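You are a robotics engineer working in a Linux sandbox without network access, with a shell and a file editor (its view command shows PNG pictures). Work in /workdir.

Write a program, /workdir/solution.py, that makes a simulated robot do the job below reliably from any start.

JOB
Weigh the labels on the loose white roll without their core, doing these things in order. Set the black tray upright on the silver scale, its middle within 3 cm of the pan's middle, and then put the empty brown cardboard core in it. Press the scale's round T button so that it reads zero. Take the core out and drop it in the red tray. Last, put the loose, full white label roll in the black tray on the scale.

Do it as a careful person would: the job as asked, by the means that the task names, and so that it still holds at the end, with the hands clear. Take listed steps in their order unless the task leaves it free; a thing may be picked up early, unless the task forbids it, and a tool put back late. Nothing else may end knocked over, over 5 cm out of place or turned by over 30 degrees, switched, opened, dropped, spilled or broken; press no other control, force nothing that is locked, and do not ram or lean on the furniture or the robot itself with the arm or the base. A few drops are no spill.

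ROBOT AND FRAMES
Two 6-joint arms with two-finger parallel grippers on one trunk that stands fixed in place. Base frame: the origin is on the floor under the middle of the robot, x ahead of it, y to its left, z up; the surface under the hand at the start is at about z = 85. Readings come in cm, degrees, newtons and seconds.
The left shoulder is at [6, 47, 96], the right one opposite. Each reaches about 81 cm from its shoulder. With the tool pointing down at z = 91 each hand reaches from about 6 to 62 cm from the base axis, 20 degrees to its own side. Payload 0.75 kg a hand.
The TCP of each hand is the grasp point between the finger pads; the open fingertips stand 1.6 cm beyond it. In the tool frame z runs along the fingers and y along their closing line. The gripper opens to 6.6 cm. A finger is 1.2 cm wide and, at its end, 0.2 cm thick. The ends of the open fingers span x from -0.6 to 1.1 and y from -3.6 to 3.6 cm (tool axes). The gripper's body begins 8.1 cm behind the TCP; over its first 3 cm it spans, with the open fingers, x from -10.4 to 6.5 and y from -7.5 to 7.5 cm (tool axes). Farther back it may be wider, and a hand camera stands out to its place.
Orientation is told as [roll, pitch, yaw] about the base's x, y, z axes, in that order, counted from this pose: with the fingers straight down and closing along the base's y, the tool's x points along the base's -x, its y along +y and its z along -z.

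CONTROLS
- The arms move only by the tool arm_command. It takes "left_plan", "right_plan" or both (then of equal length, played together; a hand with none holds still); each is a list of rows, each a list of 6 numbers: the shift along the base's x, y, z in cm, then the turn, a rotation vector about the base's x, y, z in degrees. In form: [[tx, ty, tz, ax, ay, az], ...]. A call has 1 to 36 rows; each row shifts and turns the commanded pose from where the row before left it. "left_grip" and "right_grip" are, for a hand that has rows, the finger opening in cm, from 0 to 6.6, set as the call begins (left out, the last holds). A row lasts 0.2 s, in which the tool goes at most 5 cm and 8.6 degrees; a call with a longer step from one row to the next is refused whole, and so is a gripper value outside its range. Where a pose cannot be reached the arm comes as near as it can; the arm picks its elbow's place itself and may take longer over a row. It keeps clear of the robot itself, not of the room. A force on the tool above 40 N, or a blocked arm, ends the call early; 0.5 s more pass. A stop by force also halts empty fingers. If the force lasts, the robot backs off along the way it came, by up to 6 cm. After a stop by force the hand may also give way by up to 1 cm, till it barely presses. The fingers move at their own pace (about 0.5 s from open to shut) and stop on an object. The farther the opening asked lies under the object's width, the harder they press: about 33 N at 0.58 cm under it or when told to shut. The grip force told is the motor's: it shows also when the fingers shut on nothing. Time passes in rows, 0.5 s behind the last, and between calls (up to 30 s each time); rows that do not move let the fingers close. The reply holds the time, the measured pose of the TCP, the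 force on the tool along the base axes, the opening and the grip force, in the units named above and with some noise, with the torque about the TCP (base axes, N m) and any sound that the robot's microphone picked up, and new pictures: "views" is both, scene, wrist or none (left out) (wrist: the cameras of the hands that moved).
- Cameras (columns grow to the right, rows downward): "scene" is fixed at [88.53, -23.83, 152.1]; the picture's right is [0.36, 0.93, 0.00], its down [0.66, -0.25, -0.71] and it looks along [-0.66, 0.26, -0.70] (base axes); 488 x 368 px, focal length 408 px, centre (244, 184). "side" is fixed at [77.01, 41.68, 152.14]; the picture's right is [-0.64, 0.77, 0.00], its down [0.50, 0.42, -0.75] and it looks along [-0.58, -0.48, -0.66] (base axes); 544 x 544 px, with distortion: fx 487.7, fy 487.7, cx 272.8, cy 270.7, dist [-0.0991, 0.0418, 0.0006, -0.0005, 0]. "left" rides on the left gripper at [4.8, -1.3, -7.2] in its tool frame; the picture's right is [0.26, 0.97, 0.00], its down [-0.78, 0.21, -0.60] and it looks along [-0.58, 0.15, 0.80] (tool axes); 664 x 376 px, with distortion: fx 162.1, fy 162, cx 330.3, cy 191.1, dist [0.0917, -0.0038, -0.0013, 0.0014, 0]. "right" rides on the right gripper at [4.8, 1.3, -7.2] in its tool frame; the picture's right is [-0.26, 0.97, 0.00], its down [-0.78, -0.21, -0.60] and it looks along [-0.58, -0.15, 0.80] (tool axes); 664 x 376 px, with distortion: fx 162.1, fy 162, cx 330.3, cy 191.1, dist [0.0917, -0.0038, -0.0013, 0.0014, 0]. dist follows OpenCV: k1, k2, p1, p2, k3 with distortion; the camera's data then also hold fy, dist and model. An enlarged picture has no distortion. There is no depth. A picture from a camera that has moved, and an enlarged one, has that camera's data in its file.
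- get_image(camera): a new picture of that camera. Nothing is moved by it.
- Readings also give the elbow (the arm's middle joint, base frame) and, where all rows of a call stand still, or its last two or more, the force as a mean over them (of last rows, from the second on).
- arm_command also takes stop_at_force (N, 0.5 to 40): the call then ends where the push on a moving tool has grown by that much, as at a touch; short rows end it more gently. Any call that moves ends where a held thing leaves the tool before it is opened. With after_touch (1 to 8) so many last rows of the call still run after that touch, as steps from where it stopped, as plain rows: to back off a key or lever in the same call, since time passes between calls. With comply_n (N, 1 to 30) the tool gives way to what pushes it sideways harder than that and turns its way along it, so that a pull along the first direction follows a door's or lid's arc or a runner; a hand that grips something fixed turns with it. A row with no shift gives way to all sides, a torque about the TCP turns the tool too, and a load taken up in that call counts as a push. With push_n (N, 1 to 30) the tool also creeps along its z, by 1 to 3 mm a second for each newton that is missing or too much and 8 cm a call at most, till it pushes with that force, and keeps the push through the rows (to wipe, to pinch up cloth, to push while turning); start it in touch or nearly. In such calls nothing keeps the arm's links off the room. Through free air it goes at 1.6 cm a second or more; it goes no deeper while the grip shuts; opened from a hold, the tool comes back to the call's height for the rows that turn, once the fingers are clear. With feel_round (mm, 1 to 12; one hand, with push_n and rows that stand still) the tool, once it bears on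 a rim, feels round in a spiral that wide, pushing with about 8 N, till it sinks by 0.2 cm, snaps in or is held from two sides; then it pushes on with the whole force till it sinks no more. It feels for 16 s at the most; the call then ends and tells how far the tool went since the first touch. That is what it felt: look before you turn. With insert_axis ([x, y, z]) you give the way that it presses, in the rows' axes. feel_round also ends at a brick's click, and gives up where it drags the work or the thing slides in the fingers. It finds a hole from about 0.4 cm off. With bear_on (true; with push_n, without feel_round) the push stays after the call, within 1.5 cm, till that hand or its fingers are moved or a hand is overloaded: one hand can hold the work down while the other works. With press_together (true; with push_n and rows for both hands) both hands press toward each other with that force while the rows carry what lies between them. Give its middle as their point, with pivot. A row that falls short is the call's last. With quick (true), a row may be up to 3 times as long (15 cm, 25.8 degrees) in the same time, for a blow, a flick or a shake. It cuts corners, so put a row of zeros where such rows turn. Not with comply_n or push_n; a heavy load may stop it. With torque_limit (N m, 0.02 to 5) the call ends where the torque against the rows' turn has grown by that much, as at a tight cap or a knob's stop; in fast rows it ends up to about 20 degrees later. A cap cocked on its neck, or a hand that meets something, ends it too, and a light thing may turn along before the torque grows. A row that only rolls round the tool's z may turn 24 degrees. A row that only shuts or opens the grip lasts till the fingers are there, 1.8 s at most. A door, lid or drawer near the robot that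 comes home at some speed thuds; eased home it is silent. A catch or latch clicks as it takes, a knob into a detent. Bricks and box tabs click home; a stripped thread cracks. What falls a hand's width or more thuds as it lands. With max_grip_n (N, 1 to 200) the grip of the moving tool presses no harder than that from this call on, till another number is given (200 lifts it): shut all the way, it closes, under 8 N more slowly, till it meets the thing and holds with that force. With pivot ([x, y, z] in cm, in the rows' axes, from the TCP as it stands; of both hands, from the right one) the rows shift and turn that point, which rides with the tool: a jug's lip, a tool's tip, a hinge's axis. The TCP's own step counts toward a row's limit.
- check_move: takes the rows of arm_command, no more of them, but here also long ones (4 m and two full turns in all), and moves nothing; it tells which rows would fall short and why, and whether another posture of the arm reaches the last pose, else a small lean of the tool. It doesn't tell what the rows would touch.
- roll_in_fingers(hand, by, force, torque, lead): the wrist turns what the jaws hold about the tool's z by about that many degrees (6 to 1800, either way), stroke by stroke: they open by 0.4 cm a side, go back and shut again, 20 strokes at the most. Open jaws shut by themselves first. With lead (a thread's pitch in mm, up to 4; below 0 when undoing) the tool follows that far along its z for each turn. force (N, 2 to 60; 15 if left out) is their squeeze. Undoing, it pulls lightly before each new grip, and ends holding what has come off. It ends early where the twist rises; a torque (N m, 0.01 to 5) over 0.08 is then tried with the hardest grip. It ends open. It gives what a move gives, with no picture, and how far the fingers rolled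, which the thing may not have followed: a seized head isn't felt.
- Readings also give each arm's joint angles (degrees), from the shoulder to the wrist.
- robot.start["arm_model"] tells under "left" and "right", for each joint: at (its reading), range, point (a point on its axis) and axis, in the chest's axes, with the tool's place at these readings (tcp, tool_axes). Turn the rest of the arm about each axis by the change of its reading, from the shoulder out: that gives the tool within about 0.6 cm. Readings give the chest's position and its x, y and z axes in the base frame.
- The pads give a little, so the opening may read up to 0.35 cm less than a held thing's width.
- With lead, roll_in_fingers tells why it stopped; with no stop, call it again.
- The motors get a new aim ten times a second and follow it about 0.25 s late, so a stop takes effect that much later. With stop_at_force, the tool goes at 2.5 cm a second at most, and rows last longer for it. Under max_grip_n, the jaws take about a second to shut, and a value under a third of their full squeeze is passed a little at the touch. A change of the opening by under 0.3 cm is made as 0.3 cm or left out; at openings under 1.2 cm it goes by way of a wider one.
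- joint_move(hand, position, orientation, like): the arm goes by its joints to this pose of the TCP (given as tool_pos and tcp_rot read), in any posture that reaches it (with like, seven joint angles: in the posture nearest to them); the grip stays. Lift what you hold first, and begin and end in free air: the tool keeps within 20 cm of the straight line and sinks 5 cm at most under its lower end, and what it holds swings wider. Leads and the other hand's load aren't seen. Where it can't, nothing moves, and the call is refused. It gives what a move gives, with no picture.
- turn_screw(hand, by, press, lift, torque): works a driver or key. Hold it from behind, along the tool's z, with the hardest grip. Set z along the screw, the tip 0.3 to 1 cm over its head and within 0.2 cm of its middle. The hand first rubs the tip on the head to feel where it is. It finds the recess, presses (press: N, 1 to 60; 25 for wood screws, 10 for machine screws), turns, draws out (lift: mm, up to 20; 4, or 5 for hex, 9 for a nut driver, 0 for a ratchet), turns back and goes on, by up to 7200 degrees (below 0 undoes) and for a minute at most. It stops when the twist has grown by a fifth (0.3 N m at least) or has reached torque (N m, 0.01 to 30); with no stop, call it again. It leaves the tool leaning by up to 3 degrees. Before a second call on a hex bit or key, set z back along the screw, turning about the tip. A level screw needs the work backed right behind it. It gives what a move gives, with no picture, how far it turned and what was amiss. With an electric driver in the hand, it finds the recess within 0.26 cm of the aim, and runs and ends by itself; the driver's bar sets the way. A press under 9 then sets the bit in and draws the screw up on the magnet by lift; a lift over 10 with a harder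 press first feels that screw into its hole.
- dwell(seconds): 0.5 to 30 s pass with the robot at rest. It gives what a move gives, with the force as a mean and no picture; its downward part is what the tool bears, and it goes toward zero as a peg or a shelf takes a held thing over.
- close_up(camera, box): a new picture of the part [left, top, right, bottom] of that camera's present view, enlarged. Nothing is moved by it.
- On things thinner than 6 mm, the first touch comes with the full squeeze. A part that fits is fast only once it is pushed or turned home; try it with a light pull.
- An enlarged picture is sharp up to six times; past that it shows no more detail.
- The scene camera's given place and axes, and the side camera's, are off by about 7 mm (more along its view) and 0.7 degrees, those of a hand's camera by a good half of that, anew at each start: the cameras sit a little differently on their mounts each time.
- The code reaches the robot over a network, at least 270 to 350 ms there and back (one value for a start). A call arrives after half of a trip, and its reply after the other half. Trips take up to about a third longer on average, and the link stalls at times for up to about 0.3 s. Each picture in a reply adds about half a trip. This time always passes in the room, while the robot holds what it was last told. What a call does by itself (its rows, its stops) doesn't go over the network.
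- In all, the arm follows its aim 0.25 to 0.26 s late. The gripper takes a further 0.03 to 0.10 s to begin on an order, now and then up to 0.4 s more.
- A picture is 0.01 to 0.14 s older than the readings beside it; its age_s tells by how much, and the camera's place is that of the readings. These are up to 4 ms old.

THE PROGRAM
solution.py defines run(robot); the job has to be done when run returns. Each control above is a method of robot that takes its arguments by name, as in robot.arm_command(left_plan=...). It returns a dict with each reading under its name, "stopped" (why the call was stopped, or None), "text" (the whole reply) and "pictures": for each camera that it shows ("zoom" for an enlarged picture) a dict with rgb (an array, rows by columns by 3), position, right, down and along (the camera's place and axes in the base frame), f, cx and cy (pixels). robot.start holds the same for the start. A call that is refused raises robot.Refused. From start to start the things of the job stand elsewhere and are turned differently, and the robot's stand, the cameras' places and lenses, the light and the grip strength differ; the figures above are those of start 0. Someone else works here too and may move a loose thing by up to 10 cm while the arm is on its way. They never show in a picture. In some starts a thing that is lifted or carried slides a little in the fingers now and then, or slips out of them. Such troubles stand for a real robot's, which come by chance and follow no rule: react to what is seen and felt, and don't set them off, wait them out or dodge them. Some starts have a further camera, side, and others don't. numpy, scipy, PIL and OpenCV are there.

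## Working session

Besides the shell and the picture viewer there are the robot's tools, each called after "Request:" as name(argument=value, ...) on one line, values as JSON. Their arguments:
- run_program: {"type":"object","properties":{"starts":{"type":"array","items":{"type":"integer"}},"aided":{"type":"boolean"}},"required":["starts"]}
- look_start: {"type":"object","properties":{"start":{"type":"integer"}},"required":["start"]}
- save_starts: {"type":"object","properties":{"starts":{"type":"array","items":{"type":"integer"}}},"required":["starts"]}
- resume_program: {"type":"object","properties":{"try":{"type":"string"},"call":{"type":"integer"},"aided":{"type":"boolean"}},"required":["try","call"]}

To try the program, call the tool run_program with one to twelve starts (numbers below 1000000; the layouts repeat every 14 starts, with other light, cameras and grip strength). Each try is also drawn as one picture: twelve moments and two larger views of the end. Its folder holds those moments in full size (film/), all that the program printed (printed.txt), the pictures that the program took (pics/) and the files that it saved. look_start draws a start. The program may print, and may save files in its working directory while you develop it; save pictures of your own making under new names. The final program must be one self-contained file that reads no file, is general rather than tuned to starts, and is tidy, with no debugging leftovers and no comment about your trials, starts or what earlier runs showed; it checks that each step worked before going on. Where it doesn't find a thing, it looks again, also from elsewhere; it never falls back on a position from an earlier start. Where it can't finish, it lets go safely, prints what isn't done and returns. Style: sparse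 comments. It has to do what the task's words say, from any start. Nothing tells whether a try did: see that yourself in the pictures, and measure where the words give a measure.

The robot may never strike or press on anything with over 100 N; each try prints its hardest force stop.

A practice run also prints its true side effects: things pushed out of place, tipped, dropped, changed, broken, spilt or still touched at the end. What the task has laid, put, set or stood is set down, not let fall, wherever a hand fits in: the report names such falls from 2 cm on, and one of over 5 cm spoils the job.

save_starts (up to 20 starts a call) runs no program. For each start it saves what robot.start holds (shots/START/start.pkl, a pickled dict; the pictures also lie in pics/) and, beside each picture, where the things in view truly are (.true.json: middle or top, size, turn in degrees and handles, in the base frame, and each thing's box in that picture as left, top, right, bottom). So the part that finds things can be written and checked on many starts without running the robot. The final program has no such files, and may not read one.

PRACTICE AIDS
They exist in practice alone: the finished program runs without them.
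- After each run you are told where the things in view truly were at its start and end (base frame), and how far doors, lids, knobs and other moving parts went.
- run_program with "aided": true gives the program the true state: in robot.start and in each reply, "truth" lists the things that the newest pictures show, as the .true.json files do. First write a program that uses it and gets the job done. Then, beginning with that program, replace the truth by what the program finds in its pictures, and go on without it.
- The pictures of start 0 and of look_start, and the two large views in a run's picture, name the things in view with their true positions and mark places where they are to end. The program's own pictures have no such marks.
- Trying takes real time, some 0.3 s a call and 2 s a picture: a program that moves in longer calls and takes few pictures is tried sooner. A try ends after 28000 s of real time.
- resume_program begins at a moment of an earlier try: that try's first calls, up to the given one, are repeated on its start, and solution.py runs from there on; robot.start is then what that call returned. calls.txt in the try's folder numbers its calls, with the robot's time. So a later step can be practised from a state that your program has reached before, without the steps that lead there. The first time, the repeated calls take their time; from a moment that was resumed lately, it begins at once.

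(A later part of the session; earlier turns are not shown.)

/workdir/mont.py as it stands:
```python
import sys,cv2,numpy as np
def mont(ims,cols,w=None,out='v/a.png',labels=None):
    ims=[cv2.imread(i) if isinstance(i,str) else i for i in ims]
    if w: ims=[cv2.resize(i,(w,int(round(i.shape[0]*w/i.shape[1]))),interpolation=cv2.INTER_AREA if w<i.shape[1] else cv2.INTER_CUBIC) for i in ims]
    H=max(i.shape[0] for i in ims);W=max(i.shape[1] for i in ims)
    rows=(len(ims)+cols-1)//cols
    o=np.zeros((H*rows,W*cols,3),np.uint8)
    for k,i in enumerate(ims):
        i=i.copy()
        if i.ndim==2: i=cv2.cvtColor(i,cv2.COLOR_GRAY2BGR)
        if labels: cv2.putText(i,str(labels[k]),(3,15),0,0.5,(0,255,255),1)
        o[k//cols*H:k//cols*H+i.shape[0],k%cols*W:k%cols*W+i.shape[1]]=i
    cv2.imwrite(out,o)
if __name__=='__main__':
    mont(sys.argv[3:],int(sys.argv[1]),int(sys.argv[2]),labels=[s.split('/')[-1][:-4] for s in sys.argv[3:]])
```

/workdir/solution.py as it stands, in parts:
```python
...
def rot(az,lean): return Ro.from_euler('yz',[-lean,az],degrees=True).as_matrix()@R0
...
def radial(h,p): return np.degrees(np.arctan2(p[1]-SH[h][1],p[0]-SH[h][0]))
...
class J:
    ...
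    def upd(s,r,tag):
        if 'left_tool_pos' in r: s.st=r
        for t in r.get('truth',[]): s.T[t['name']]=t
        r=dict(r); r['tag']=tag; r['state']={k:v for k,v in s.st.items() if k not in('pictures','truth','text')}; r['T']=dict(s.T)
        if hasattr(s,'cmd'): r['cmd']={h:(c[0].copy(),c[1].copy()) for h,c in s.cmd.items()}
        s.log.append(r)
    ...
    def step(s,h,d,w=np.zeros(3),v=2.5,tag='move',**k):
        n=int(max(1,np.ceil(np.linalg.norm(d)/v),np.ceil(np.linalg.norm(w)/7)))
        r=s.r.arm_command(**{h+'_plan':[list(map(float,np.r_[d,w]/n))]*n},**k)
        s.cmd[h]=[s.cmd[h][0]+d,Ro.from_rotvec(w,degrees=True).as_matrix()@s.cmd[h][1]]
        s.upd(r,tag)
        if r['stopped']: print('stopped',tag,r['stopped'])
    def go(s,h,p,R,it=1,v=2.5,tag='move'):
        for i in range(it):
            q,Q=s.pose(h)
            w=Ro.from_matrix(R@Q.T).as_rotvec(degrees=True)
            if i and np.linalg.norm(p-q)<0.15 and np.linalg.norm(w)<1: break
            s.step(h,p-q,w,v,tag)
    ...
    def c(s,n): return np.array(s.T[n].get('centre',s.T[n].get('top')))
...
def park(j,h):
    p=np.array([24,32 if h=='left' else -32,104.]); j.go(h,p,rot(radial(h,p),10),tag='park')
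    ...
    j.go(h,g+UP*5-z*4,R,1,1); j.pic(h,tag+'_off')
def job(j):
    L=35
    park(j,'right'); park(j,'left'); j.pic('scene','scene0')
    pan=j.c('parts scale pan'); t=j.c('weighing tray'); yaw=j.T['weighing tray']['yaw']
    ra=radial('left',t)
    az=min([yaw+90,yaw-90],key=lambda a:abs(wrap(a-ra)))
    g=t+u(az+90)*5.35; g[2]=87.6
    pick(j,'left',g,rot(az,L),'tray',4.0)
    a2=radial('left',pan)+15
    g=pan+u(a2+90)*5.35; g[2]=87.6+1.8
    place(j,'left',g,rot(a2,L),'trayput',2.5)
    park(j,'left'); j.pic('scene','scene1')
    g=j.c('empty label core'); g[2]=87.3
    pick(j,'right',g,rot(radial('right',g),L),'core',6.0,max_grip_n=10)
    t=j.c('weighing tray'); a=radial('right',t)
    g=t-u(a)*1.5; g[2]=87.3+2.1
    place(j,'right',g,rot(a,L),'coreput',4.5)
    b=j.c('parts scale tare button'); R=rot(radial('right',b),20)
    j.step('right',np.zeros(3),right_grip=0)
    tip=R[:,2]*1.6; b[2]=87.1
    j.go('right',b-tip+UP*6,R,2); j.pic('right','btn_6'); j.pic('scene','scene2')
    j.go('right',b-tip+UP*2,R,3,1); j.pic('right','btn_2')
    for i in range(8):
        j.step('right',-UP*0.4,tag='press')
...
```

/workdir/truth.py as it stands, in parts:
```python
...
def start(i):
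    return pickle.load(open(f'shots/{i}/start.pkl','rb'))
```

View /workdir/runs/003_start0/film.png

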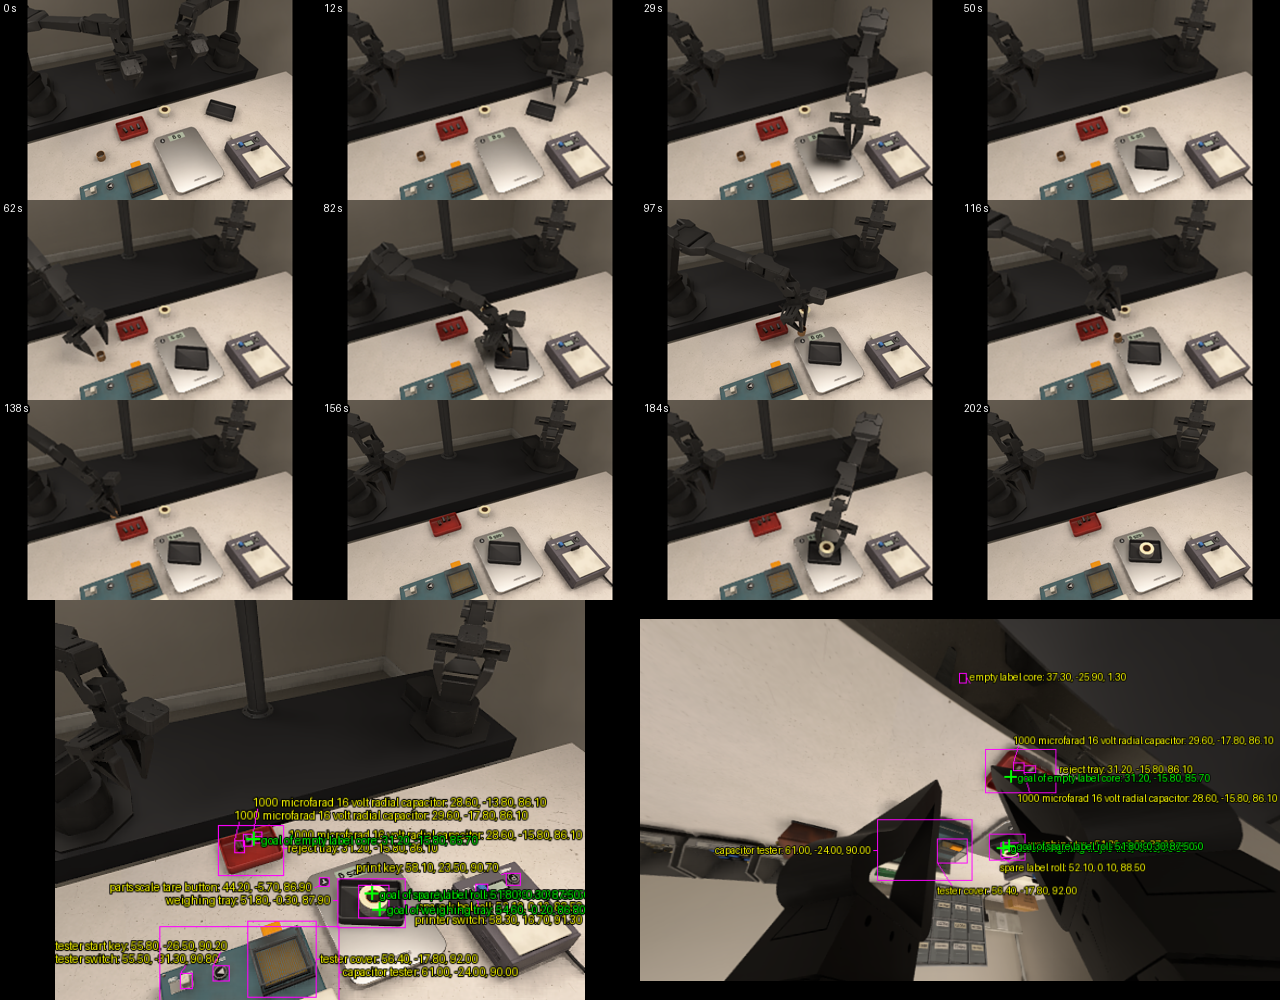

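```bash
cd /workdir; cat > lg.py <<'E'
import pickle,numpy as np,sys
from scipy.spatial.transform import Rotation as Ro
R0=np.diag([-1.,1,-1])
np.set_printoptions(precision=2,suppress=True,linewidth=220)
def load(d): return pickle.load(open(f'runs/{d}/log.pkl','rb'))
def pose(st,h): return np.array(st[h+'_tool_pos']),Ro.from_euler('xyz',st[h+'_tcp_rot'],degrees=True).as_matrix()@R0
E
python3 -c "
from lg import *
L=load('003_start0')
h='left';prev=None
for i,r in enumerate(L[:112]):
    if 'cmd' not in r: continue
    if prev is not None:
        for k in ('left','right'):
            if not np.allclose(prev[k][0],r['cmd'][k][0]): h=k
    prev=r['cmd']
    p,R=pose(r['state'],h); c,C=r['cmd'][h]
    if r['tag'] in('move','press','dwell'): 
        if i<50 or i>72: print(i,r['tag'],h[0],p,'err',p-c,Ro.from_matrix(R@C.T).as_rotvec(degrees=True).round(1),'F',r['state'][h+'_force'],r['state'][h+'_finger_gap'],r['state'][h+'_gripper_force'])
    else: print(r['tag'],end='; ')
"
```

```text
park; park; scene0; 4 move l [ 23.86  31.95 104.42] err [-0.13 -0.05  0.42] [-0.4  1.1 -0.2] F [6.1, -6.1, 1.6] 3.99 0.0
5 move l [39.75 28.82 97.59] err [-0.54 -0.04  0.41] [-0.5  1.2 -1.1] F [-10.2, 4.2, -0.6] 3.99 0.1
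tray_10; 7 move l [40.92 28.4  93.15] err [-0.18 -0.05  0.96] [-0.8  0.6 -0.6] F [1.1, 1.3, 6.2] 3.99 0.1
8 move l [40.53 28.42 92.48] err [-0.21 -0.03  0.84] [-1.   0.4 -0.7] F [1.5, -0.2, 7.2] 3.99 0.0
tray_5; 10 move l [41.1  27.88 89.82] err [-0.48  0.25  0.56] [-0.9  1.  -0.7] F [-7.5, 3.5, 4.1] 3.99 0.0
11 move l [41.34 27.54 89.95] err [-0.51  0.2   0.41] [-0.4  1.4 -0.6] F [-8.5, 5.8, 1.8] 3.99 0.0
12 move l [41.49 27.46 90.06] err [-0.39  0.07  0.37] [-0.4  1.3 -1. ] F [-7.1, 1.7, 1.6] 3.99 0.0
tray_2; 14 move l [42.18 26.92 87.86] err [-0.4   0.2   0.63] [-0.7  1.  -0.7] F [-6.5, 4.0, 4.1] 3.99 0.0
15 move l [42.15 26.82 87.59] err [-0.43  0.24  0.62] [-0.8  0.8 -0.5] F [-7.8, 5.0, 3.7] 3.99 0.0
tray_0; grip; 18 dwell l [42.2  26.82 87.5 ] err [-0.38  0.24  0.53] [-0.6  0.9 -0.3] F [-7.3, 3.4, 2.2] 0.17 32.5
tray_shut; 20 move l [41.91 26.82 91.04] err [-0.65  0.28 -1.03] [ 0.3  2.5 -0.4] F [0.4, -1.7, -10.2] 0.17 33.1
tray_lift; 22 move l [56.32  5.61 94.14] err [-0.21  0.37 -0.29] [-0.1  1.1 -0.9] F [-14.6, 14.7, -1.6] 0.17 32.7
23 move l [56.12  5.51 93.8 ] err [0.03 0.37 0.11] [ 0.   0.4 -0.7] F [-5.3, 4.8, 0.9] 0.17 32.3
trayput_4; 25 move l [56.84  4.54 90.97] err [-0.52  0.22 -0.32] [ 0.2  1.  -0.4] F [-17.3, 15.1, -0.2] 0.17 32.9
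26 move l [57.46  4.56 91.33] err [-0.45  0.1  -0.39] [ 0.2  1.  -0.7] F [-17.4, 15.2, -0.7] 0.17 32.3
27 move l [57.57  4.55 91.41] err [-0.27 -0.03 -0.38] [ 0.1  0.8 -0.9] F [1.0, -0.7, 2.8] 0.17 32.7
trayput_2; 29 move l [57.36  4.81 89.55] err [-0.29  0.1  -0.23] [-0.1  0.7 -0.9] F [7.6, -5.7, 5.4] 0.17 32.2
30 move l [57.38  4.8  89.54] err [-0.3   0.21 -0.09] [-0.2  0.6 -0.7] F [0.9, -0.7, 5.5] 0.17 33.2
31 move l [57.45  4.75 89.54] err [-0.24  0.28  0.05] [-0.5  0.6 -0.5] F [-18.0, 16.6, 0.9] 0.17 33.1
trayput_0; grip; 34 dwell l [57.38  4.79 89.54] err [-0.31  0.32  0.05] [-0.2  0.9 -0.4] F [-8.3, 7.3, -2.0] 2.48 0.0
trayput_open; 36 move l [55.72  5.66 91.81] err [ 0.03  0.19 -2.54] [ 0.9  2.2 -0.2] F [20.6, -16.6, -2.6] 2.48 0.0
trayput_off; park; scene1; 40 move l [ 24.29  31.55 106.81] err [ 0.32 -0.26  0.27] [-0.3  0.7 -0.1] F [6.7, -7.3, 4.0] 2.48 0.2
41 move r [ 39.37 -28.65  97.81] err [-0.39  0.08  0.89] [0.9 0.2 0.8] F [0.3, -0.1, 7.1] 5.98 0.1
core_10; 43 move r [ 40.41 -28.57  92.05] err [-0.07 -0.09  0.64] [0.9 0.  0.4] F [1.5, -0.5, 6.1] 5.98 0.2
44 move r [ 40.14 -28.33  91.91] err [-0.01 -0.02  0.25] [0.5 0.3 0.2] F [2.3, 1.1, 0.2] 5.98 0.0
core_5; 46 move r [ 40.84 -27.76  90.25] err [-0.27  0.07  0.7 ] [0.8 0.1 0.9] F [0.8, 1.5, 7.7] 5.98 0.1
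47 move r [ 40.98 -27.97  89.7 ] err [-0.38 -0.05  0.6 ] [0.8 0.2 0.7] F [-1.6, -0.8, 6.7] 5.98 0.2
48 move r [ 40.98 -27.99  89.66] err [-0.49 -0.19  0.46] [0.7 0.4 0.6] F [-6.6, -1.4, 5.5] 5.98 0.1
core_2; core_0; grip; core_shut; core_lift; coreput_4; coreput_2; coreput_0; grip; coreput_open; coreput_off; 73 move r [51.73 -2.29 91.03] err [-0.29 -0.54 -2.62] [-1.3  2.5  0.2] F [6.6, 6.1, 0.7] 2.73 9.2
74 move r [44.55 -5.64 95.29] err [ 0.23 -0.28 -1.93] [-0.8  2.1  0.2] F [15.0, 16.4, -0.3] 2.73 8.9
75 move r [43.82 -5.87 94.53] err [ 0.02 -0.25 -2.01] [-1.   2.4  0.3] F [16.5, 16.9, 0.0] 2.73 9.2
btn_6; scene2; 78 move r [43.89 -5.78 92.46] err [-0.12 -0.12 -0.15] [0.4 1.1 0.5] F [6.2, 4.7, 4.9] 2.73 9.3
79 move r [43.89 -5.88 91.26] err [-0.26 -0.1   0.51] [0.9 0.4 0.2] F [1.3, 1.1, 5.1] 2.73 8.8
80 move r [43.87 -5.78 90.75] err [-0.42  0.02  0.65] [0.9 0.5 0.2] F [-13.7, -13.2, 3.2] 2.69 9.7
btn_2; 82 press r [43.98 -5.72 90.69] err [-0.31  0.08  0.99] [1.2 0.3 0.1] F [0.6, 2.0, 10.3] 2.69 8.7
83 press r [44.04 -5.66 90.62] err [-0.25  0.14  1.32] [1.4 0.1 0.1] F [-0.1, 0.9, 11.7] 2.73 9.3
84 press r [44.13 -5.66 90.13] err [-0.16  0.14  1.23] [ 1.4 -0.   0.2] F [0.8, 2.7, 10.5] 2.69 9.0
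85 press r [44.22 -5.64 89.98] err [-0.07  0.16  1.48] [ 1.4 -0.2  0.2] F [-0.9, 0.5, 11.6] 2.73 10.0
86 press r [44.32 -5.73 89.49] err [0.03 0.07 1.39] [ 1.4 -0.3  0.1] F [2.4, 1.5, 10.3] 2.69 7.8
87 press r [44.4  -5.74 89.22] err [0.11 0.06 1.52] [ 1.4 -0.4  0. ] F [1.9, 0.6, 11.6] 2.73 9.5
88 press r [44.42 -5.73 88.88] err [0.13 0.07 1.58] [ 1.5 -0.4  0. ] F [2.1, 1.1, 11.7] 2.73 9.1
89 press r [44.48 -5.7  88.74] err [0.19 0.1  1.84] [ 1.6 -0.5  0. ] F [3.7, 2.7, 18.9] 2.69 8.5
btn_0; 91 move r [43.33 -6.61 90.37] err [-0.5  -0.61 -2.39] [-1.4  2.6 -0.1] F [2.2, 0.1, -8.5] 2.59 8.3
btn_off; 93 move r [43.34 -6.56 90.53] err [-0.49 -0.56 -2.23] [-1.4  2.4  0. ] F [7.6, 8.0, -5.8] 5.0 0.2
94 move r [ 42.    -7.58 100.16] err [ 0.16  0.06 -1.47] [-1.2  2.1  0.5] F [13.4, 14.8, 0.8] 5.0 0.1
core2_10; 96 move r [41.43 -8.05 96.49] err [-0.17 -0.19  0.62] [0.7 0.4 0.8] F [0.9, 1.0, 6.6] 5.0 0.2
97 move r [41.48 -8.09 93.99] err [-0.44 -0.48  0.21] [0.6 0.6 0.4] F [-10.9, -11.1, -1.9] 5.0 0.0
core2_5; 99 move r [42.54 -6.87 91.75] err [-0.48 -0.35  0.06] [0.2 1.2 0.3] F [-10.5, -10.6, 1.8] 5.0 0.0
100 move r [42.79 -6.74 91.75] err [-0.27 -0.09 -0.09] [0.4 0.7 0.6] F [3.2, 5.7, 3.6] 5.0 0.0
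101 move r [42.64 -7.01 91.42] err [-0.21 -0.1  -0.57] [-0.   0.9  0.9] F [5.2, 7.3, 0.1] 5.0 0.2
core2_2; 103 move r [43.13 -6.51 90.01] err [-0.48 -0.41  0.04] [0.  0.9 0.8] F [-9.5, -11.9, 2.7] 5.0 0.0
104 move r [43.41 -6.21 89.37] err [-0.47 -0.42  0.01] [0.2 0.9 0.6] F [-9.7, -11.0, 3.4] 5.0 0.1
core2_0; grip; 107 dwell r [43.56 -6.1  89.42] err [-0.32 -0.31  0.06] [0.3 0.6 0.3] F [-4.6, -6.5, 4.3] 2.2 8.9
core2_shut; 109 move r [43.32 -6.25 92.02] err [-0.4  -0.36 -2.32] [-1.1  2.   0.2] F [1.2, 1.7, -8.7] 2.2 8.4
core2_lift; 111 move r [ 30.98 -18.57  93.84] err [ 0.1  -0.11 -0.38] [-0.5  1.4  0.3] F [10.6, 9.3, -2.1] 2.2 8.8
```

```bash
cd /workdir; cat >> lg.py <<'E'
IDX=[0,1,3,4,5,6]
class Kin:
    def __init__(s,m):
        s.at=np.array(m['at'])[IDX]; s.pt=np.array(m['point'])[IDX]+[0,0,96]; s.ax=np.array(m['axis'])[IDX]; s.ax/=np.linalg.norm(s.ax,axis=1)[:,None]
        s.tcp=np.array(m['tcp'])+[0,0,96]; s.R=Ro.from_matrix(np.array(m['tool_axes']).T).as_matrix()
    def fk(s,q):
        R=np.eye(3);t=np.zeros(3);A=[];P=[]
        for a,p,d in zip(s.ax,s.pt,np.radians(q-s.at)):
            A.append(R@a);P.append(R@p+t)
            r=Ro.from_rotvec(a*d).as_matrix(); t=t+R@(p-r@p); R=R@r
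        p=R@s.tcp+t; A=np.array(A)
        return p,R@s.R,np.vstack([np.cross(A,p-np.array(P)).T,A.T])
    def ik(s,p,R,q):
        q=np.array(q,float)
        for i in range(20):
            a,B,J=s.fk(q); e=np.r_[p-a,Ro.from_matrix(R@B.T).as_rotvec()]
            q+=np.degrees(np.linalg.solve(J,e))
        return q
E
python3 -c "
from lg import *
L=load('003_start0')
K={h:Kin(L[0]['arm_model'][h]) for h in('left','right')}
h='left';prev=None;pq={}
for i,r in enumerate(L[:112]):
    if 'cmd' not in r: continue
    if prev is not None:
        for k in ('left','right'):
            if not np.allclose(prev[k][0],r['cmd'][k][0]): h=k
    prev=r['cmd']
    p,R=pose(r['state'],h); c,C=r['cmd'][h]
    q=np.array(r['state'][h+'_joint angles'])[IDX]
    qm=K[h].ik(p,R,q); qc=K[h].ik(c,C,q)
    if r['tag'] in('move','press','dwell','park','grip'): 
        if (i<37 or 58<i<96): print(i,r['tag'][:2],h[0],r['state']['clock'],'q',q.round(0),'dq',(q-pq.get(h,q)).round(1),'cmd-q',(qc-qm).round(1))
        pq[h]=q
print((qm-q).round(2))
"
```

```text
1 pa l 2.4 q [60. 16. 70.  0. 95. 60.] dq [0. 0. 0. 0. 0. 0.] cmd-q [ 0.1 -0.   0.1 -0.1 -0.1  0. ]
2 pa l 5.2 q [ 40. -30. 122.   1.  79.  -0.] dq [-20.6 -45.5  51.7   0.8 -16.3 -60.5] cmd-q [ 0.2 -0.4  1.3 -0.8 -1.4  0.4]
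4 mo l 7.0 q [ 39. -30. 122.   1.  79.  -1.] dq [-0.4 -0.2  0.2  0.2 -0.1 -0.4] cmd-q [ 0.6 -0.3  1.  -1.1 -1.4  0.8]
5 mo l 9.6 q [ 21. -10. 125.  25.  35. -41.] dq [-18.1  19.8   3.6  23.6 -43.9 -40.1] cmd-q [ 0.4  0.7  0.4 -1.3 -2.5  1.4]
7 mo l 11.6 q [ 22.  -4. 128.  32.  26. -48.] dq [ 0.4  6.4  3.1  6.8 -9.6 -7.1] cmd-q [ 0.5  1.2  0.8 -0.3 -2.7  0.1]
8 mo l 12.6 q [ 22.  -4. 129.  33.  25. -50.] dq [ 0.   0.3  1.   1.6 -0.6 -2.2] cmd-q [ 0.7  1.2  0.4 -1.3 -2.3  1.4]
10 mo l 14.6 q [ 22.   1. 130.  38.  21. -55.] dq [ 0.6  4.9  0.1  5.1 -3.6 -5.1] cmd-q [ 1.   1.3 -0.2 -1.5 -2.6  1.8]
11 mo l 15.6 q [ 23.   2. 129.  36.  21. -53.] dq [ 0.8  0.4 -0.7 -2.1 -0.3  2.5] cmd-q [ 0.7  1.1  0.   0.2 -2.7  0. ]
12 mo l 16.6 q [ 23.   2. 129.  38.  21. -55.] dq [-0.3  0.  -0.1  2.1 -0.1 -2.4] cmd-q [ 0.7  0.7  0.3 -0.1 -2.7  0.5]
14 mo l 18.8 q [ 23.   6. 129.  46.  17. -63.] dq [ 0.6  4.4  0.   8.1 -3.9 -7.8] cmd-q [ 0.8  1.3 -0.1  0.8 -2.6 -0.4]
15 mo l 19.9 q [ 23.   6. 129.  47.  17. -63.] dq [ 0.2  0.4 -0.1  0.4 -0.3 -0.3] cmd-q [ 0.8  1.4 -0.4 -0.2 -2.2  0.4]
17 gr l 21.7 q [ 23.   7. 128.  46.  17. -63.] dq [ 0.   0.2 -0.1 -0.5  0.   0.6] cmd-q [ 0.8  1.2 -0.3  0.4 -2.2 -0.2]
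18 dw l 23.1 q [ 23.   7. 128.  46.  17. -63.] dq [0. 0. 0. 0. 0. 0.] cmd-q [ 0.7  1.2 -0.2  0.7 -2.1 -0.6]
20 mo l 25.6 q [ 24.   2. 125.  30.  25. -46.] dq [  0.1  -4.8  -3.3 -16.4   8.1  17.2] cmd-q [ 0.5 -0.8 -0.5 -1.1 -1.6  1.1]
22 mo l 29.1 q [ 42.  41.  58. -11.  46.  18.] dq [ 18.4  38.8 -66.9 -41.1  21.7  63. ] cmd-q [ 0.6  0.6 -1.3 -2.   0.2  2.1]
23 mo l 30.2 q [ 42.  41.  58. -11.  47.  18.] dq [0.2 0.2 0.  0.2 0.2 0.9] cmd-q [ 0.5  0.5 -0.6 -1.3 -0.   1.7]
25 mo l 32.2 q [ 42.  46.  54. -10.  47.  18.] dq [ 0.   5.  -4.1  0.9  0.1 -0.2] cmd-q [ 0.   0.8 -1.7 -0.9  0.1  0.7]
26 mo l 33.2 q [ 42.  46.  52. -10.  47.  17.] dq [-0.4  0.7 -1.7  0.5  0.4 -1.4] cmd-q [ 0.1  0.4 -1.2 -1.1 -0.   1.1]
27 mo l 34.3 q [ 42.  46.  52. -10.  47.  17.] dq [-0.1  0.  -0.2  0.1 -0.2 -0.1] cmd-q [ 0.1 -0.  -0.4 -1.4 -0.1  1.6]
29 mo l 36.6 q [ 42.  47.  56. -10.  44.  18.] dq [-0.1  0.1  3.5 -0.8 -3.4  1.3] cmd-q [ 0.2  0.4 -1.  -1.4  0.3  1.6]
30 mo l 37.7 q [ 42.  47.  56. -10.  44.  18.] dq [ 0.   0.   0.1 -0.1 -0.1  0.1] cmd-q [ 0.3  0.9 -1.6 -1.3  0.7  1.3]
31 mo l 38.8 q [ 42.  47.  55. -10.  44.  18.] dq [ 0.   0.3 -0.8  0.2  0.6  0. ] cmd-q [ 0.4  1.  -1.7 -1.4  0.7  1.2]
33 gr l 41.4 q [ 42.  47.  55. -10.  45.  18.] dq [ 0.1  0.1 -0.2  0.   0.5  0. ] cmd-q [ 0.3  1.  -1.5 -1.5  0.2  1.2]
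34 dw l 42.7 q [ 42.  47.  55. -10.  45.  18.] dq [ 0.   0.  -0.1  0.   0.   0. ] cmd-q [ 0.3  0.9 -1.4 -1.5  0.1  1.2]
36 mo l 45.3 q [ 42.  42.  59. -10.  47.  18.] dq [ 0.5 -4.9  4.2  0.   2.3 -0.1] cmd-q [ 0.5 -2.2  0.  -1.5  0.1  1.2]
59 mo r 77.3 q [44. 40. 59.  0. 45. -1.] dq [ 0.3  1.1 -1.2 -0.2  1.4 -0.5] cmd-q [ 0.6  1.1 -2.3 -1.7  1.1  1.8]
61 mo r 79.2 q [44. 46. 53.  0. 46. -0.] dq [ 0.   5.7 -6.1  0.   0.8  0.6] cmd-q [ 0.6  0.9 -2.4 -2.   1.3  1.9]
62 mo r 80.3 q [44. 46. 53. -0. 46.  0.] dq [ 0.   0.1 -0.5 -0.4  0.6  0.6] cmd-q [ 0.6  0.5 -1.7 -2.   0.7  1.5]
64 mo r 82.4 q [44. 46. 55. -0. 43.  0.] dq [ 0.1  0.1  2.4 -0.3 -3.1 -0.1] cmd-q [ 0.6  0.9 -1.2 -1.8  0.1  1.3]
65 mo r 83.7 q [44. 47. 55. -0. 43.  0.] dq [ 0.1  0.4  0.1 -0.1 -0.5  0. ] cmd-q [ 0.4  1.  -1.  -1.4  0.   1.1]
66 mo r 84.7 q [44. 47. 55. -0. 42. -0.] dq [-0.1  0.   0.2  0.3 -0.7 -0.4] cmd-q [ 0.4  1.1 -1.  -1.1  0.6  1.1]
68 gr r 86.5 q [44. 47. 55. -0. 42.  0.] dq [-0.1 -0.1  0.   0.  -0.1  0.5] cmd-q [ 0.5  1.2 -1.1 -1.1  0.7  0.8]
69 dw r 87.8 q [44. 47. 55. -0. 42.  0.] dq [-0.1  0.   0.   0.   0.   0. ] cmd-q [ 0.5  1.2 -1.1 -1.1  0.7  0.8]
71 mo r 90.3 q [44. 42. 61.  1. 46. -1.] dq [ 0.1 -5.2  5.4  0.9  3.9 -1.2] cmd-q [ 0.5 -1.8 -0.8 -1.7  0.2  1.4]
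73 mo r 93.2 q [44. 41. 61.  0. 46. -0.] dq [ 0.1 -0.2  0.5 -0.3  0.   0.3] cmd-q [ 0.5 -1.5 -1.4 -1.4  0.2  1.1]
74 mo r 94.8 q [47. 30. 71.  0. 59. -0.] dq [  2.6 -11.8   9.3  -0.1  13.4   0. ] cmd-q [ 0.8 -1.9 -0.2 -1.5  0.   1.3]
75 mo r 95.9 q [47. 29. 72.  0. 59.  0.] dq [ 0.5 -0.5  1.9 -0.3 -0.5  0.5] cmd-q [ 0.7 -1.9 -0.2 -1.6 -0.2  1.3]
78 mo r 98.6 q [47. 29. 77. -0. 52.  0.] dq [ 0.   0.   4.7 -0.1 -6.8  0. ] cmd-q [ 0.5  0.  -0.3 -1.7 -0.2  1.5]
79 mo r 99.8 q [47. 30. 77. -0. 52.  0.] dq [ 0.   1.2  0.1 -0.2 -0.3  0.4] cmd-q [ 0.2  1.  -0.9 -1.3  0.2  0.9]
80 mo r 100.9 q [47. 31. 76.  0. 52.  0.] dq [ 0.   0.9 -0.8  0.3  0.8 -0.2] cmd-q [ 0.   1.1 -0.7 -1.3 -0.1  0.7]
82 pr r 102.5 q [47. 31. 77.  0. 52.  0.] dq [ 0.   0.1  0.1  0.  -0.6  0. ] cmd-q [ 0.1  1.3 -0.5 -1.3 -0.1  0.7]
83 pr r 103.5 q [47. 31. 77.  0. 52.  0.] dq [ 0.   0.   0.2  0.  -0.4  0. ] cmd-q [ 0.1  1.6 -0.3 -1.3 -0.3  0.7]
84 pr r 104.6 q [47. 32. 77. -0. 51.  0.] dq [-0.1  0.4  0.3 -0.1 -0.7 -0.1] cmd-q [ 0.1  1.4 -0.2 -1.2 -0.2  0.8]
85 pr r 105.7 q [47. 32. 77. -0. 50.  0.] dq [ 0.   0.1  0.1  0.  -0.5  0. ] cmd-q [ 0.1  1.5  0.  -1.1 -0.3  0.8]
86 pr r 106.7 q [47. 32. 78. -0. 50.  0.] dq [-0.1  0.3  0.5 -0.1 -0.8  0. ] cmd-q [ 0.3  1.5 -0.1 -1.1 -0.2  0.8]
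87 pr r 107.8 q [47. 32. 78. -0. 49.  0.] dq [-0.1  0.3  0.1 -0.1 -0.5  0. ] cmd-q [ 0.3  1.6  0.  -1.1 -0.3  0.8]
88 pr r 108.8 q [47. 33. 78. -0. 48.  0.] dq [ 0.   0.3  0.2  0.  -0.5  0. ] cmd-q [ 0.3  1.7 -0.  -1.1 -0.2  0.8]
89 pr r 110.0 q [47. 33. 78. -0. 48.  0.] dq [ 0.   0.1  0.1  0.  -0.4  0. ] cmd-q [ 0.4  1.8  0.2 -1.1 -0.5  0.9]
91 mo r 112.5 q [47. 32. 75.  0. 57. -0.] dq [ 0.1 -0.8 -3.   0.6  9.3 -0.2] cmd-q [ 0.4 -1.5 -1.7 -1.2  0.3  0.7]
93 mo r 114.3 q [47. 32. 75.  0. 58.  0.] dq [ 0.1 -0.1 -0.2 -0.3  0.1  0.1] cmd-q [ 0.3 -1.4 -1.5 -1.1  0.2  0.6]
94 mo r 116.0 q [48. 13. 91. -4. 41.  6.] dq [  1.2 -18.4  15.9  -3.8 -16.9   6.1] cmd-q [ 0.6 -1.9  0.7 -2.1 -1.   2.1]
[-0.03  0.01 -0.05 -0.05  0.01  0.03]
```

```bash
cd /workdir; cat >> lg.py <<'E'
import cv2
def proj(c,P):
    P=np.atleast_2d(P)-c['position']; A=np.array([c['right'],c['down'],c['along']]); X=P@A.T
    x=X[:,0]/X[:,2];y=X[:,1]/X[:,2]
    if 'dist' in c:
        k1,k2,p1,p2,k3=c['dist']; r=x*x+y*y; f=1+k1*r+k2*r*r+k3*r**3
        x,y=x*f+2*p1*x*y+p2*(r+2*x*x),y*f+p1*(r+2*y*y)+2*p2*x*y
    return np.c_[c['f']*x+c['cx'],c.get('fy',c['f'])*y+c['cy']]
def circ(c,r,z,n=40): a=np.linspace(0,2*np.pi,n); return np.c_[c[0]+r*np.cos(a),c[1]+r*np.sin(a),np.full(n,z)]
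def rect(c,yaw,a,b,z,n=10):
    C=np.array([[1,1],[-1,1],[-1,-1],[1,-1],[1,1]])*[a/2,b/2]; P=np.vstack([np.linspace(C[i],C[i+1],n) for i in range(4)])
    y=np.radians(yaw); P=P@np.array([[np.cos(y),np.sin(y)],[-np.sin(y),np.cos(y)]])+c[:2]; return np.c_[P,np.full(len(P),z)]
def overlay(c,T,k=1):
    im=cv2.resize(c['rgb'][...,::-1].copy(),None,fx=k,fy=k,interpolation=cv2.INTER_CUBIC)
    L=[]
    for n in('weighing tray','reject tray','parts scale'):
        if n in T: t=T[n]; L.append(rect(t['centre'],t['yaw'],*t['size'][:2],t['foot_top_z'][1]))
    for n in('empty label core','spare label roll'):
        if n in T: t=T[n]; L.append(circ(t['centre'],t['size'][0]/2,t['foot_top_z'][1]))
    if 'parts scale tare button' in T: L.append(circ(T['parts scale tare button']['centre'],1,87.1))
    for P in L:
        X=(P-c['position']); ok=X@c['along']>0.35*np.linalg.norm(X,axis=1)
        if ok.all(): cv2.polylines(im,[((proj(c,P)*k)*16).astype(np.int32)],False,(0,255,0),1,cv2.LINE_AA,4)
    return im
E
python3 -c "
from lg import *
from mont import mont
L=load('003_start0')
tags=['tray_10','tray_5','tray_0','tray_lift','trayput_4','trayput_0','core_5','core_2','core_0','coreput_4','coreput_0','coredrop_4','roll_5','roll_0','rollput_4']
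ims=[]
for t in tags:
    r=[r for r in L if r['tag']==t][0]; c=list(r['pictures'].values())[0]
    ims.append(overlay(c,r['T'])[:300,60:600])
mont(ims,3,labels=tags)
"
```

```text
(no output)
```

View /workdir/v/a.png

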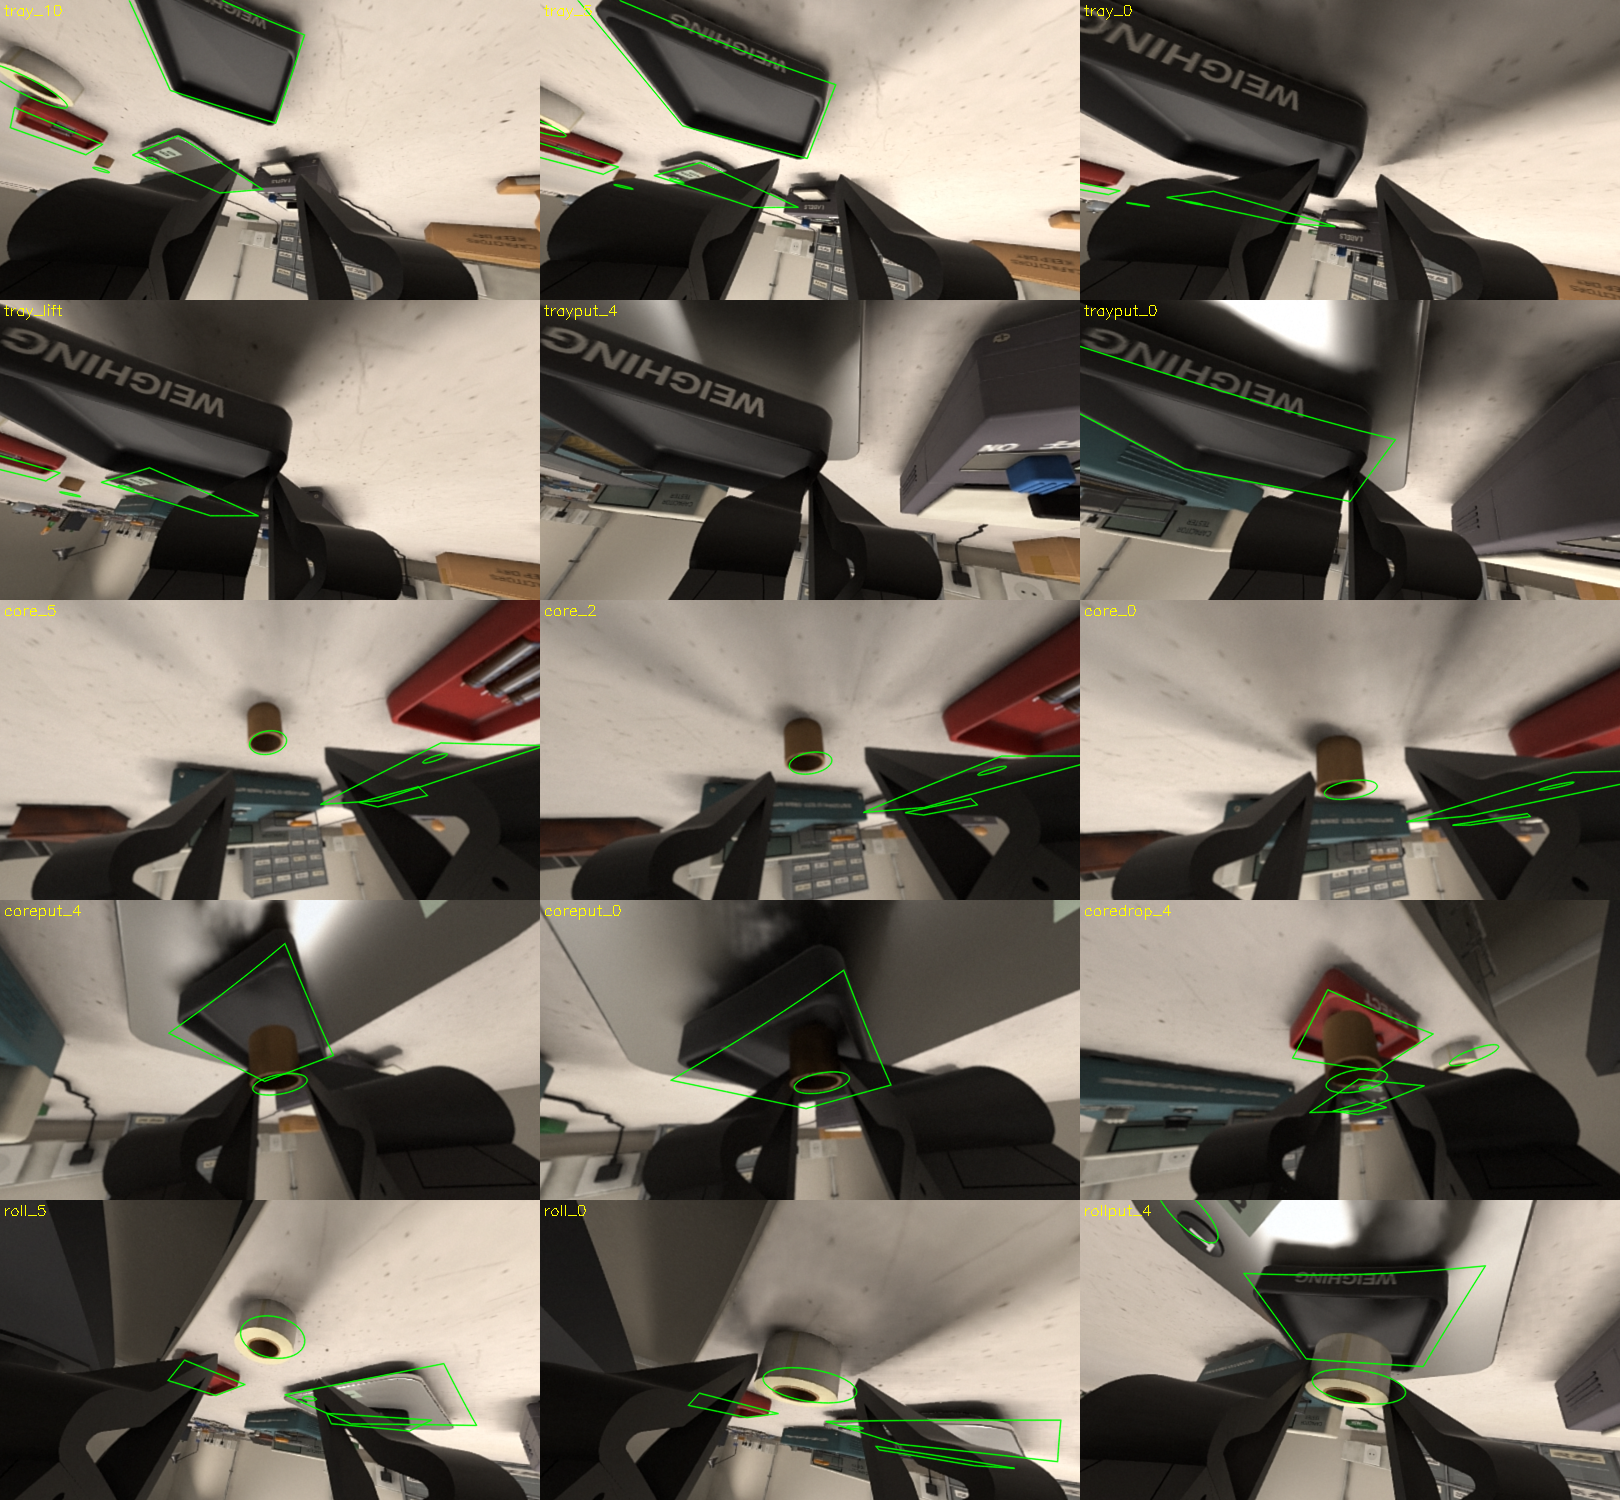

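```bash
cd /workdir; python3 - <<'E'
src=open('solution.py').read()
open('aided1.py','w').write(src)
head=src[:src.index('def job(j):')]
kin=open('lg.py').read(); kin=kin[kin.index('IDX='):kin.index('import cv2')]
job='''
def job(j):
    park(j,'left')
    for h,ps in (('right',[[52,0,97],[36,-22,97]]),):
        K=Kin(j.r.start['arm_model'][h])
        for p in ps:
            p=np.array(p,float)
            j.go(h,p,rot(radial(h,p),35),tag='go')
            j.upd(j.r.dwell(seconds=3),'dwell')
            for k in range(6):
                for d in [0.5]*9+[-0.5]*14+[2.5,2.5,-2.5]:
                    q=np.array(j.st[h+'_joint angles'])[IDX]
                    qc=K.ik(*j.cmd[h],q); qc[k]+=d
                    a,A,_=K.fk(qc)
                    j.step(h,a-j.cmd[h][0],Ro.from_matrix(A@j.cmd[h][1].T).as_rotvec(degrees=True),tag='j%d'%k)
'''
open('solution.py','w').write(head+kin+job)
E
```

```text
(no output)
```

Request:
run_program(starts=[1])

```text
start 1: the program ran to its end; ended at 354 s after 317 calls; force stops 0; side effects: none; picture: runs/004_start1/film.png
truly, at the start (base frame, cm): weighing tray middle [31.1, 21.0, 86.1], turned -115.0 degrees; parts scale pan top [49.8, 0.0, 86.8], turned -90.0 degrees; empty label core middle [43.2, -20.7, 86.3], turned -16.0 degrees; parts scale tare button middle [39.4, -5.5, 86.9], slid to -0.0 (shut 0.0, open 0.2); reject tray middle [29.0, -14.0, 86.1], turned -90.0 degrees; spare label roll middle [23.6, 0.7, 86.3], turned 70.0 degrees; 1000 microfarad 16 volt radial capacitor middle [29.0, -14.0, 86.0], turned 8.0 degrees; 1000 microfarad 16 volt radial capacitor middle [29.0, -16.6, 86.0], turned 16.0 degrees; 1000 microfarad 16 volt radial capacitor middle [29.0, -11.4, 86.0], turned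 0.0 degrees; tester cover middle [51.4, -17.8, 92.0], turned to -0.0 degrees (shut 0.0, open 100.0); tester start key middle [50.8, -26.5, 90.2], slid to -0.0 (shut 0.0, open 0.2); parts scale middle [48.0, 0.0, 85.9], turned -90.0 degrees; tester switch middle [50.5, -31.3, 90.8], slid to 0.0 (shut 0.0, open 1.4); printer switch middle [53.3, 16.7, 91.3], slid to 0.0 (shut 0.0, open 1.4); tester dial middle [56.8, -27.5, 90.9], turned to 0.0 degrees (shut 0.0, open 120.0); capacitor tester middle [56.0, -24.0, 90.0], turned -90.0 degrees
truly, at the end (base frame, cm): weighing tray middle [31.1, 21.0, 86.1], turned -115.0 degrees; parts scale pan top [49.8, 0.0, 86.8], turned -90.0 degrees; empty label core middle [43.2, -20.7, 86.3], turned -16.0 degrees; parts scale tare button middle [39.4, -5.5, 86.9], slid to -0.0 (shut 0.0, open 0.2); reject tray middle [29.0, -14.0, 86.1], turned -90.0 degrees; spare label roll middle [23.6, 0.7, 86.3], turned 70.0 degrees; 1000 microfarad 16 volt radial capacitor middle [29.0, -16.6, 86.0], turned 16.0 degrees; 1000 microfarad 16 volt radial capacitor middle [29.0, -14.0, 86.0], turned 8.0 degrees; 1000 microfarad 16 volt radial capacitor middle [29.0, -11.4, 86.0], turned 0.0 degrees; tester cover middle [51.4, -17.8, 92.0], turned to -0.0 degrees (shut 0.0, open 100.0); tester start key middle [50.8, -26.5, 90.2], slid to -0.0 (shut 0.0, open 0.2); tester switch middle [50.5, -31.3, 90.8], slid to 0.0 (shut 0.0, open 1.4); tester dial middle [56.8, -27.5, 90.9], turned to 0.0 degrees (shut 0.0, open 120.0); capacitor tester middle [56.0, -24.0, 90.0], turned -90.0 degrees; parts scale middle [48.0, 0.0, 85.9], turned -90.0 degrees; print key middle [53.1, 23.5, 90.7], slid to -0.0 (shut 0.0, open 0.2)
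truly, parts that move: parts scale tare button slides from 0 (shut) to 2 (open) mm: -0 at the start, -0 to -0 on the way, -0 at the end; tester cover turns from 0 (shut) to 100 (open) degrees: -0 at the start, -0 to -0 on the way, -0 at the end; tester start key slides from 0 (shut) to 2 (open) mm: -0 at the start, -0 to -0 on the way, -0 at the end; tester switch slides from 0 (shut) to 14 (open) mm: 0 at the start, 0 to 0 on the way, 0 at the end; printer switch slides from 0 (shut) to 14 (open) mm: 0 at the start, 0 to 0 on the way, 0 at the end; tester dial turns from 0 (shut) to 120 (open) degrees: 0 at the start, 0 to 0 on the way, 0 at the end; print key slides from 0 (shut) to 2 (open) mm: -0 at the start, -0 to -0 on the way, -0 at the end; printer lid turns from 0 (shut) to 100 (open) degrees: -0 at the start, -0 to -0 on the way, -0 at the end
```

```bash
cd /workdir; cat > plot.py <<'E'
import cv2,numpy as np
def plot(series,w=480,h=240,title=''):
    im=np.full((h,w,3),255,np.uint8)
    X=np.concatenate([s[0] for s in series]);Y=np.concatenate([s[1] for s in series])
    x0,x1,y0,y1=X.min(),X.max()+1e-9,Y.min(),Y.max()+1e-9
    f=lambda x,y:(int(35+(x-x0)/(x1-x0)*(w-45)),int(h-15-(y-y0)/(y1-y0)*(h-35)))
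    for t in np.linspace(y0,y1,5):
        cv2.line(im,f(x0,t),f(x1,t),(220,220,220)); cv2.putText(im,'%.1f'%t,(0,f(x0,t)[1]+3),0,0.35,(0,0,0))
    for t in (x0,x1): cv2.putText(im,'%.1f'%t,(f(t,y0)[0]-20,h-2),0,0.35,(0,0,0))
    for s,c in zip(series,[(200,0,0),(0,0,200),(0,140,0),(0,140,200),(140,0,140),(90,90,90)]*3):
        P=[f(a,b) for a,b in zip(*s)]
        cv2.polylines(im,[np.array(P,np.int32)],False,c,1,cv2.LINE_AA)
        for p in P: cv2.circle(im,p,2,c,-1)
    cv2.putText(im,title,(40,12),0,0.45,(0,0,0))
    return im
E
python3 -c "
from lg import *
from plot import plot
from mont import mont
L=load('004_start1'); h='right'
K=Kin(L[0]['arm_model'][h])
D=[]
for r in L[2:]:
    p,R=pose(r['state'],h); c,C=r['cmd'][h]
    q=np.array(r['state'][h+'_joint angles'])[IDX]
    qm=K.ik(p,R,q); qc=K.ik(c,C,q); J=K.fk(qm)[2].copy(); J[:3]/=100
    tau=J.T@np.r_[r['state'][h+'_force'],r['state'][h+'_torque']]
    D.append((r['tag'],qm,qc,tau))
ims=[]
n=len(D)//2
for part in (D[:n],D[n:]):
  print(part[1][1])
  for k in range(6):
    d=[x for x in part if x[0]=='j%d'%k]
    e=np.array([x[2][k]-x[1][k] for x in d]); t=np.array([x[3][k] for x in d])
    a=np.polyfit(e,t,1); print(k,'tau=a*e+b',a,'res',np.std(t-np.polyval(a,e)).round(3),'zero at',(-a[1]/a[0]).round(2),'tau range',t.min().round(2),t.max().round(2))
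    ims.append(plot([(np.arange(len(d)),e),(np.arange(len(d)),np.array([x[1][k]-d[0][1][k] for x in d]))],400,200,'j%d lag(blue) q(red)'%k))
mont(ims,3)
"
```

```text
[45.29 40.96 52.03  1.38 52.87 -0.89]
0 tau=a*e+b [-1.44  0.27] res 0.404 zero at 0.19 tau range -1.05 0.68
1 tau=a*e+b [-0.93 -0.3 ] res 1.85 zero at -0.33 tau range -4.12 5.07
2 tau=a*e+b [-7.11 -5.62] res 2.764 zero at -0.79 tau range -6.16 5.19
3 tau=a*e+b [-0.36 -0.39] res 0.087 zero at -1.11 tau range -0.22 0.33
4 tau=a*e+b [-2.16 -0.67] res 1.505 zero at -0.31 tau range -3.91 2.88
5 tau=a*e+b [-0.05  0.06] res 0.027 zero at 1.35 tau range -0.05 0.08
[ 39.78 -10.88 125.21  -0.15  30.62  -0.1 ]
0 tau=a*e+b [-0.84  0.76] res 0.383 zero at 0.91 tau range -0.95 0.62
1 tau=a*e+b [-1.99  1.16] res 0.645 zero at 0.58 tau range -1.89 3.94
2 tau=a*e+b [-5.91 -1.49] res 1.326 zero at -0.25 tau range -4.1 3.98
3 tau=a*e+b [-0.18 -0.41] res 0.119 zero at -2.33 tau range -0.27 0.18
4 tau=a*e+b [-2.47 -1.53] res 0.289 zero at -0.62 tau range -1.83 1.24
5 tau=a*e+b [-0.11  0.25] res 0.059 zero at 2.25 tau range -0.15 0.11
```

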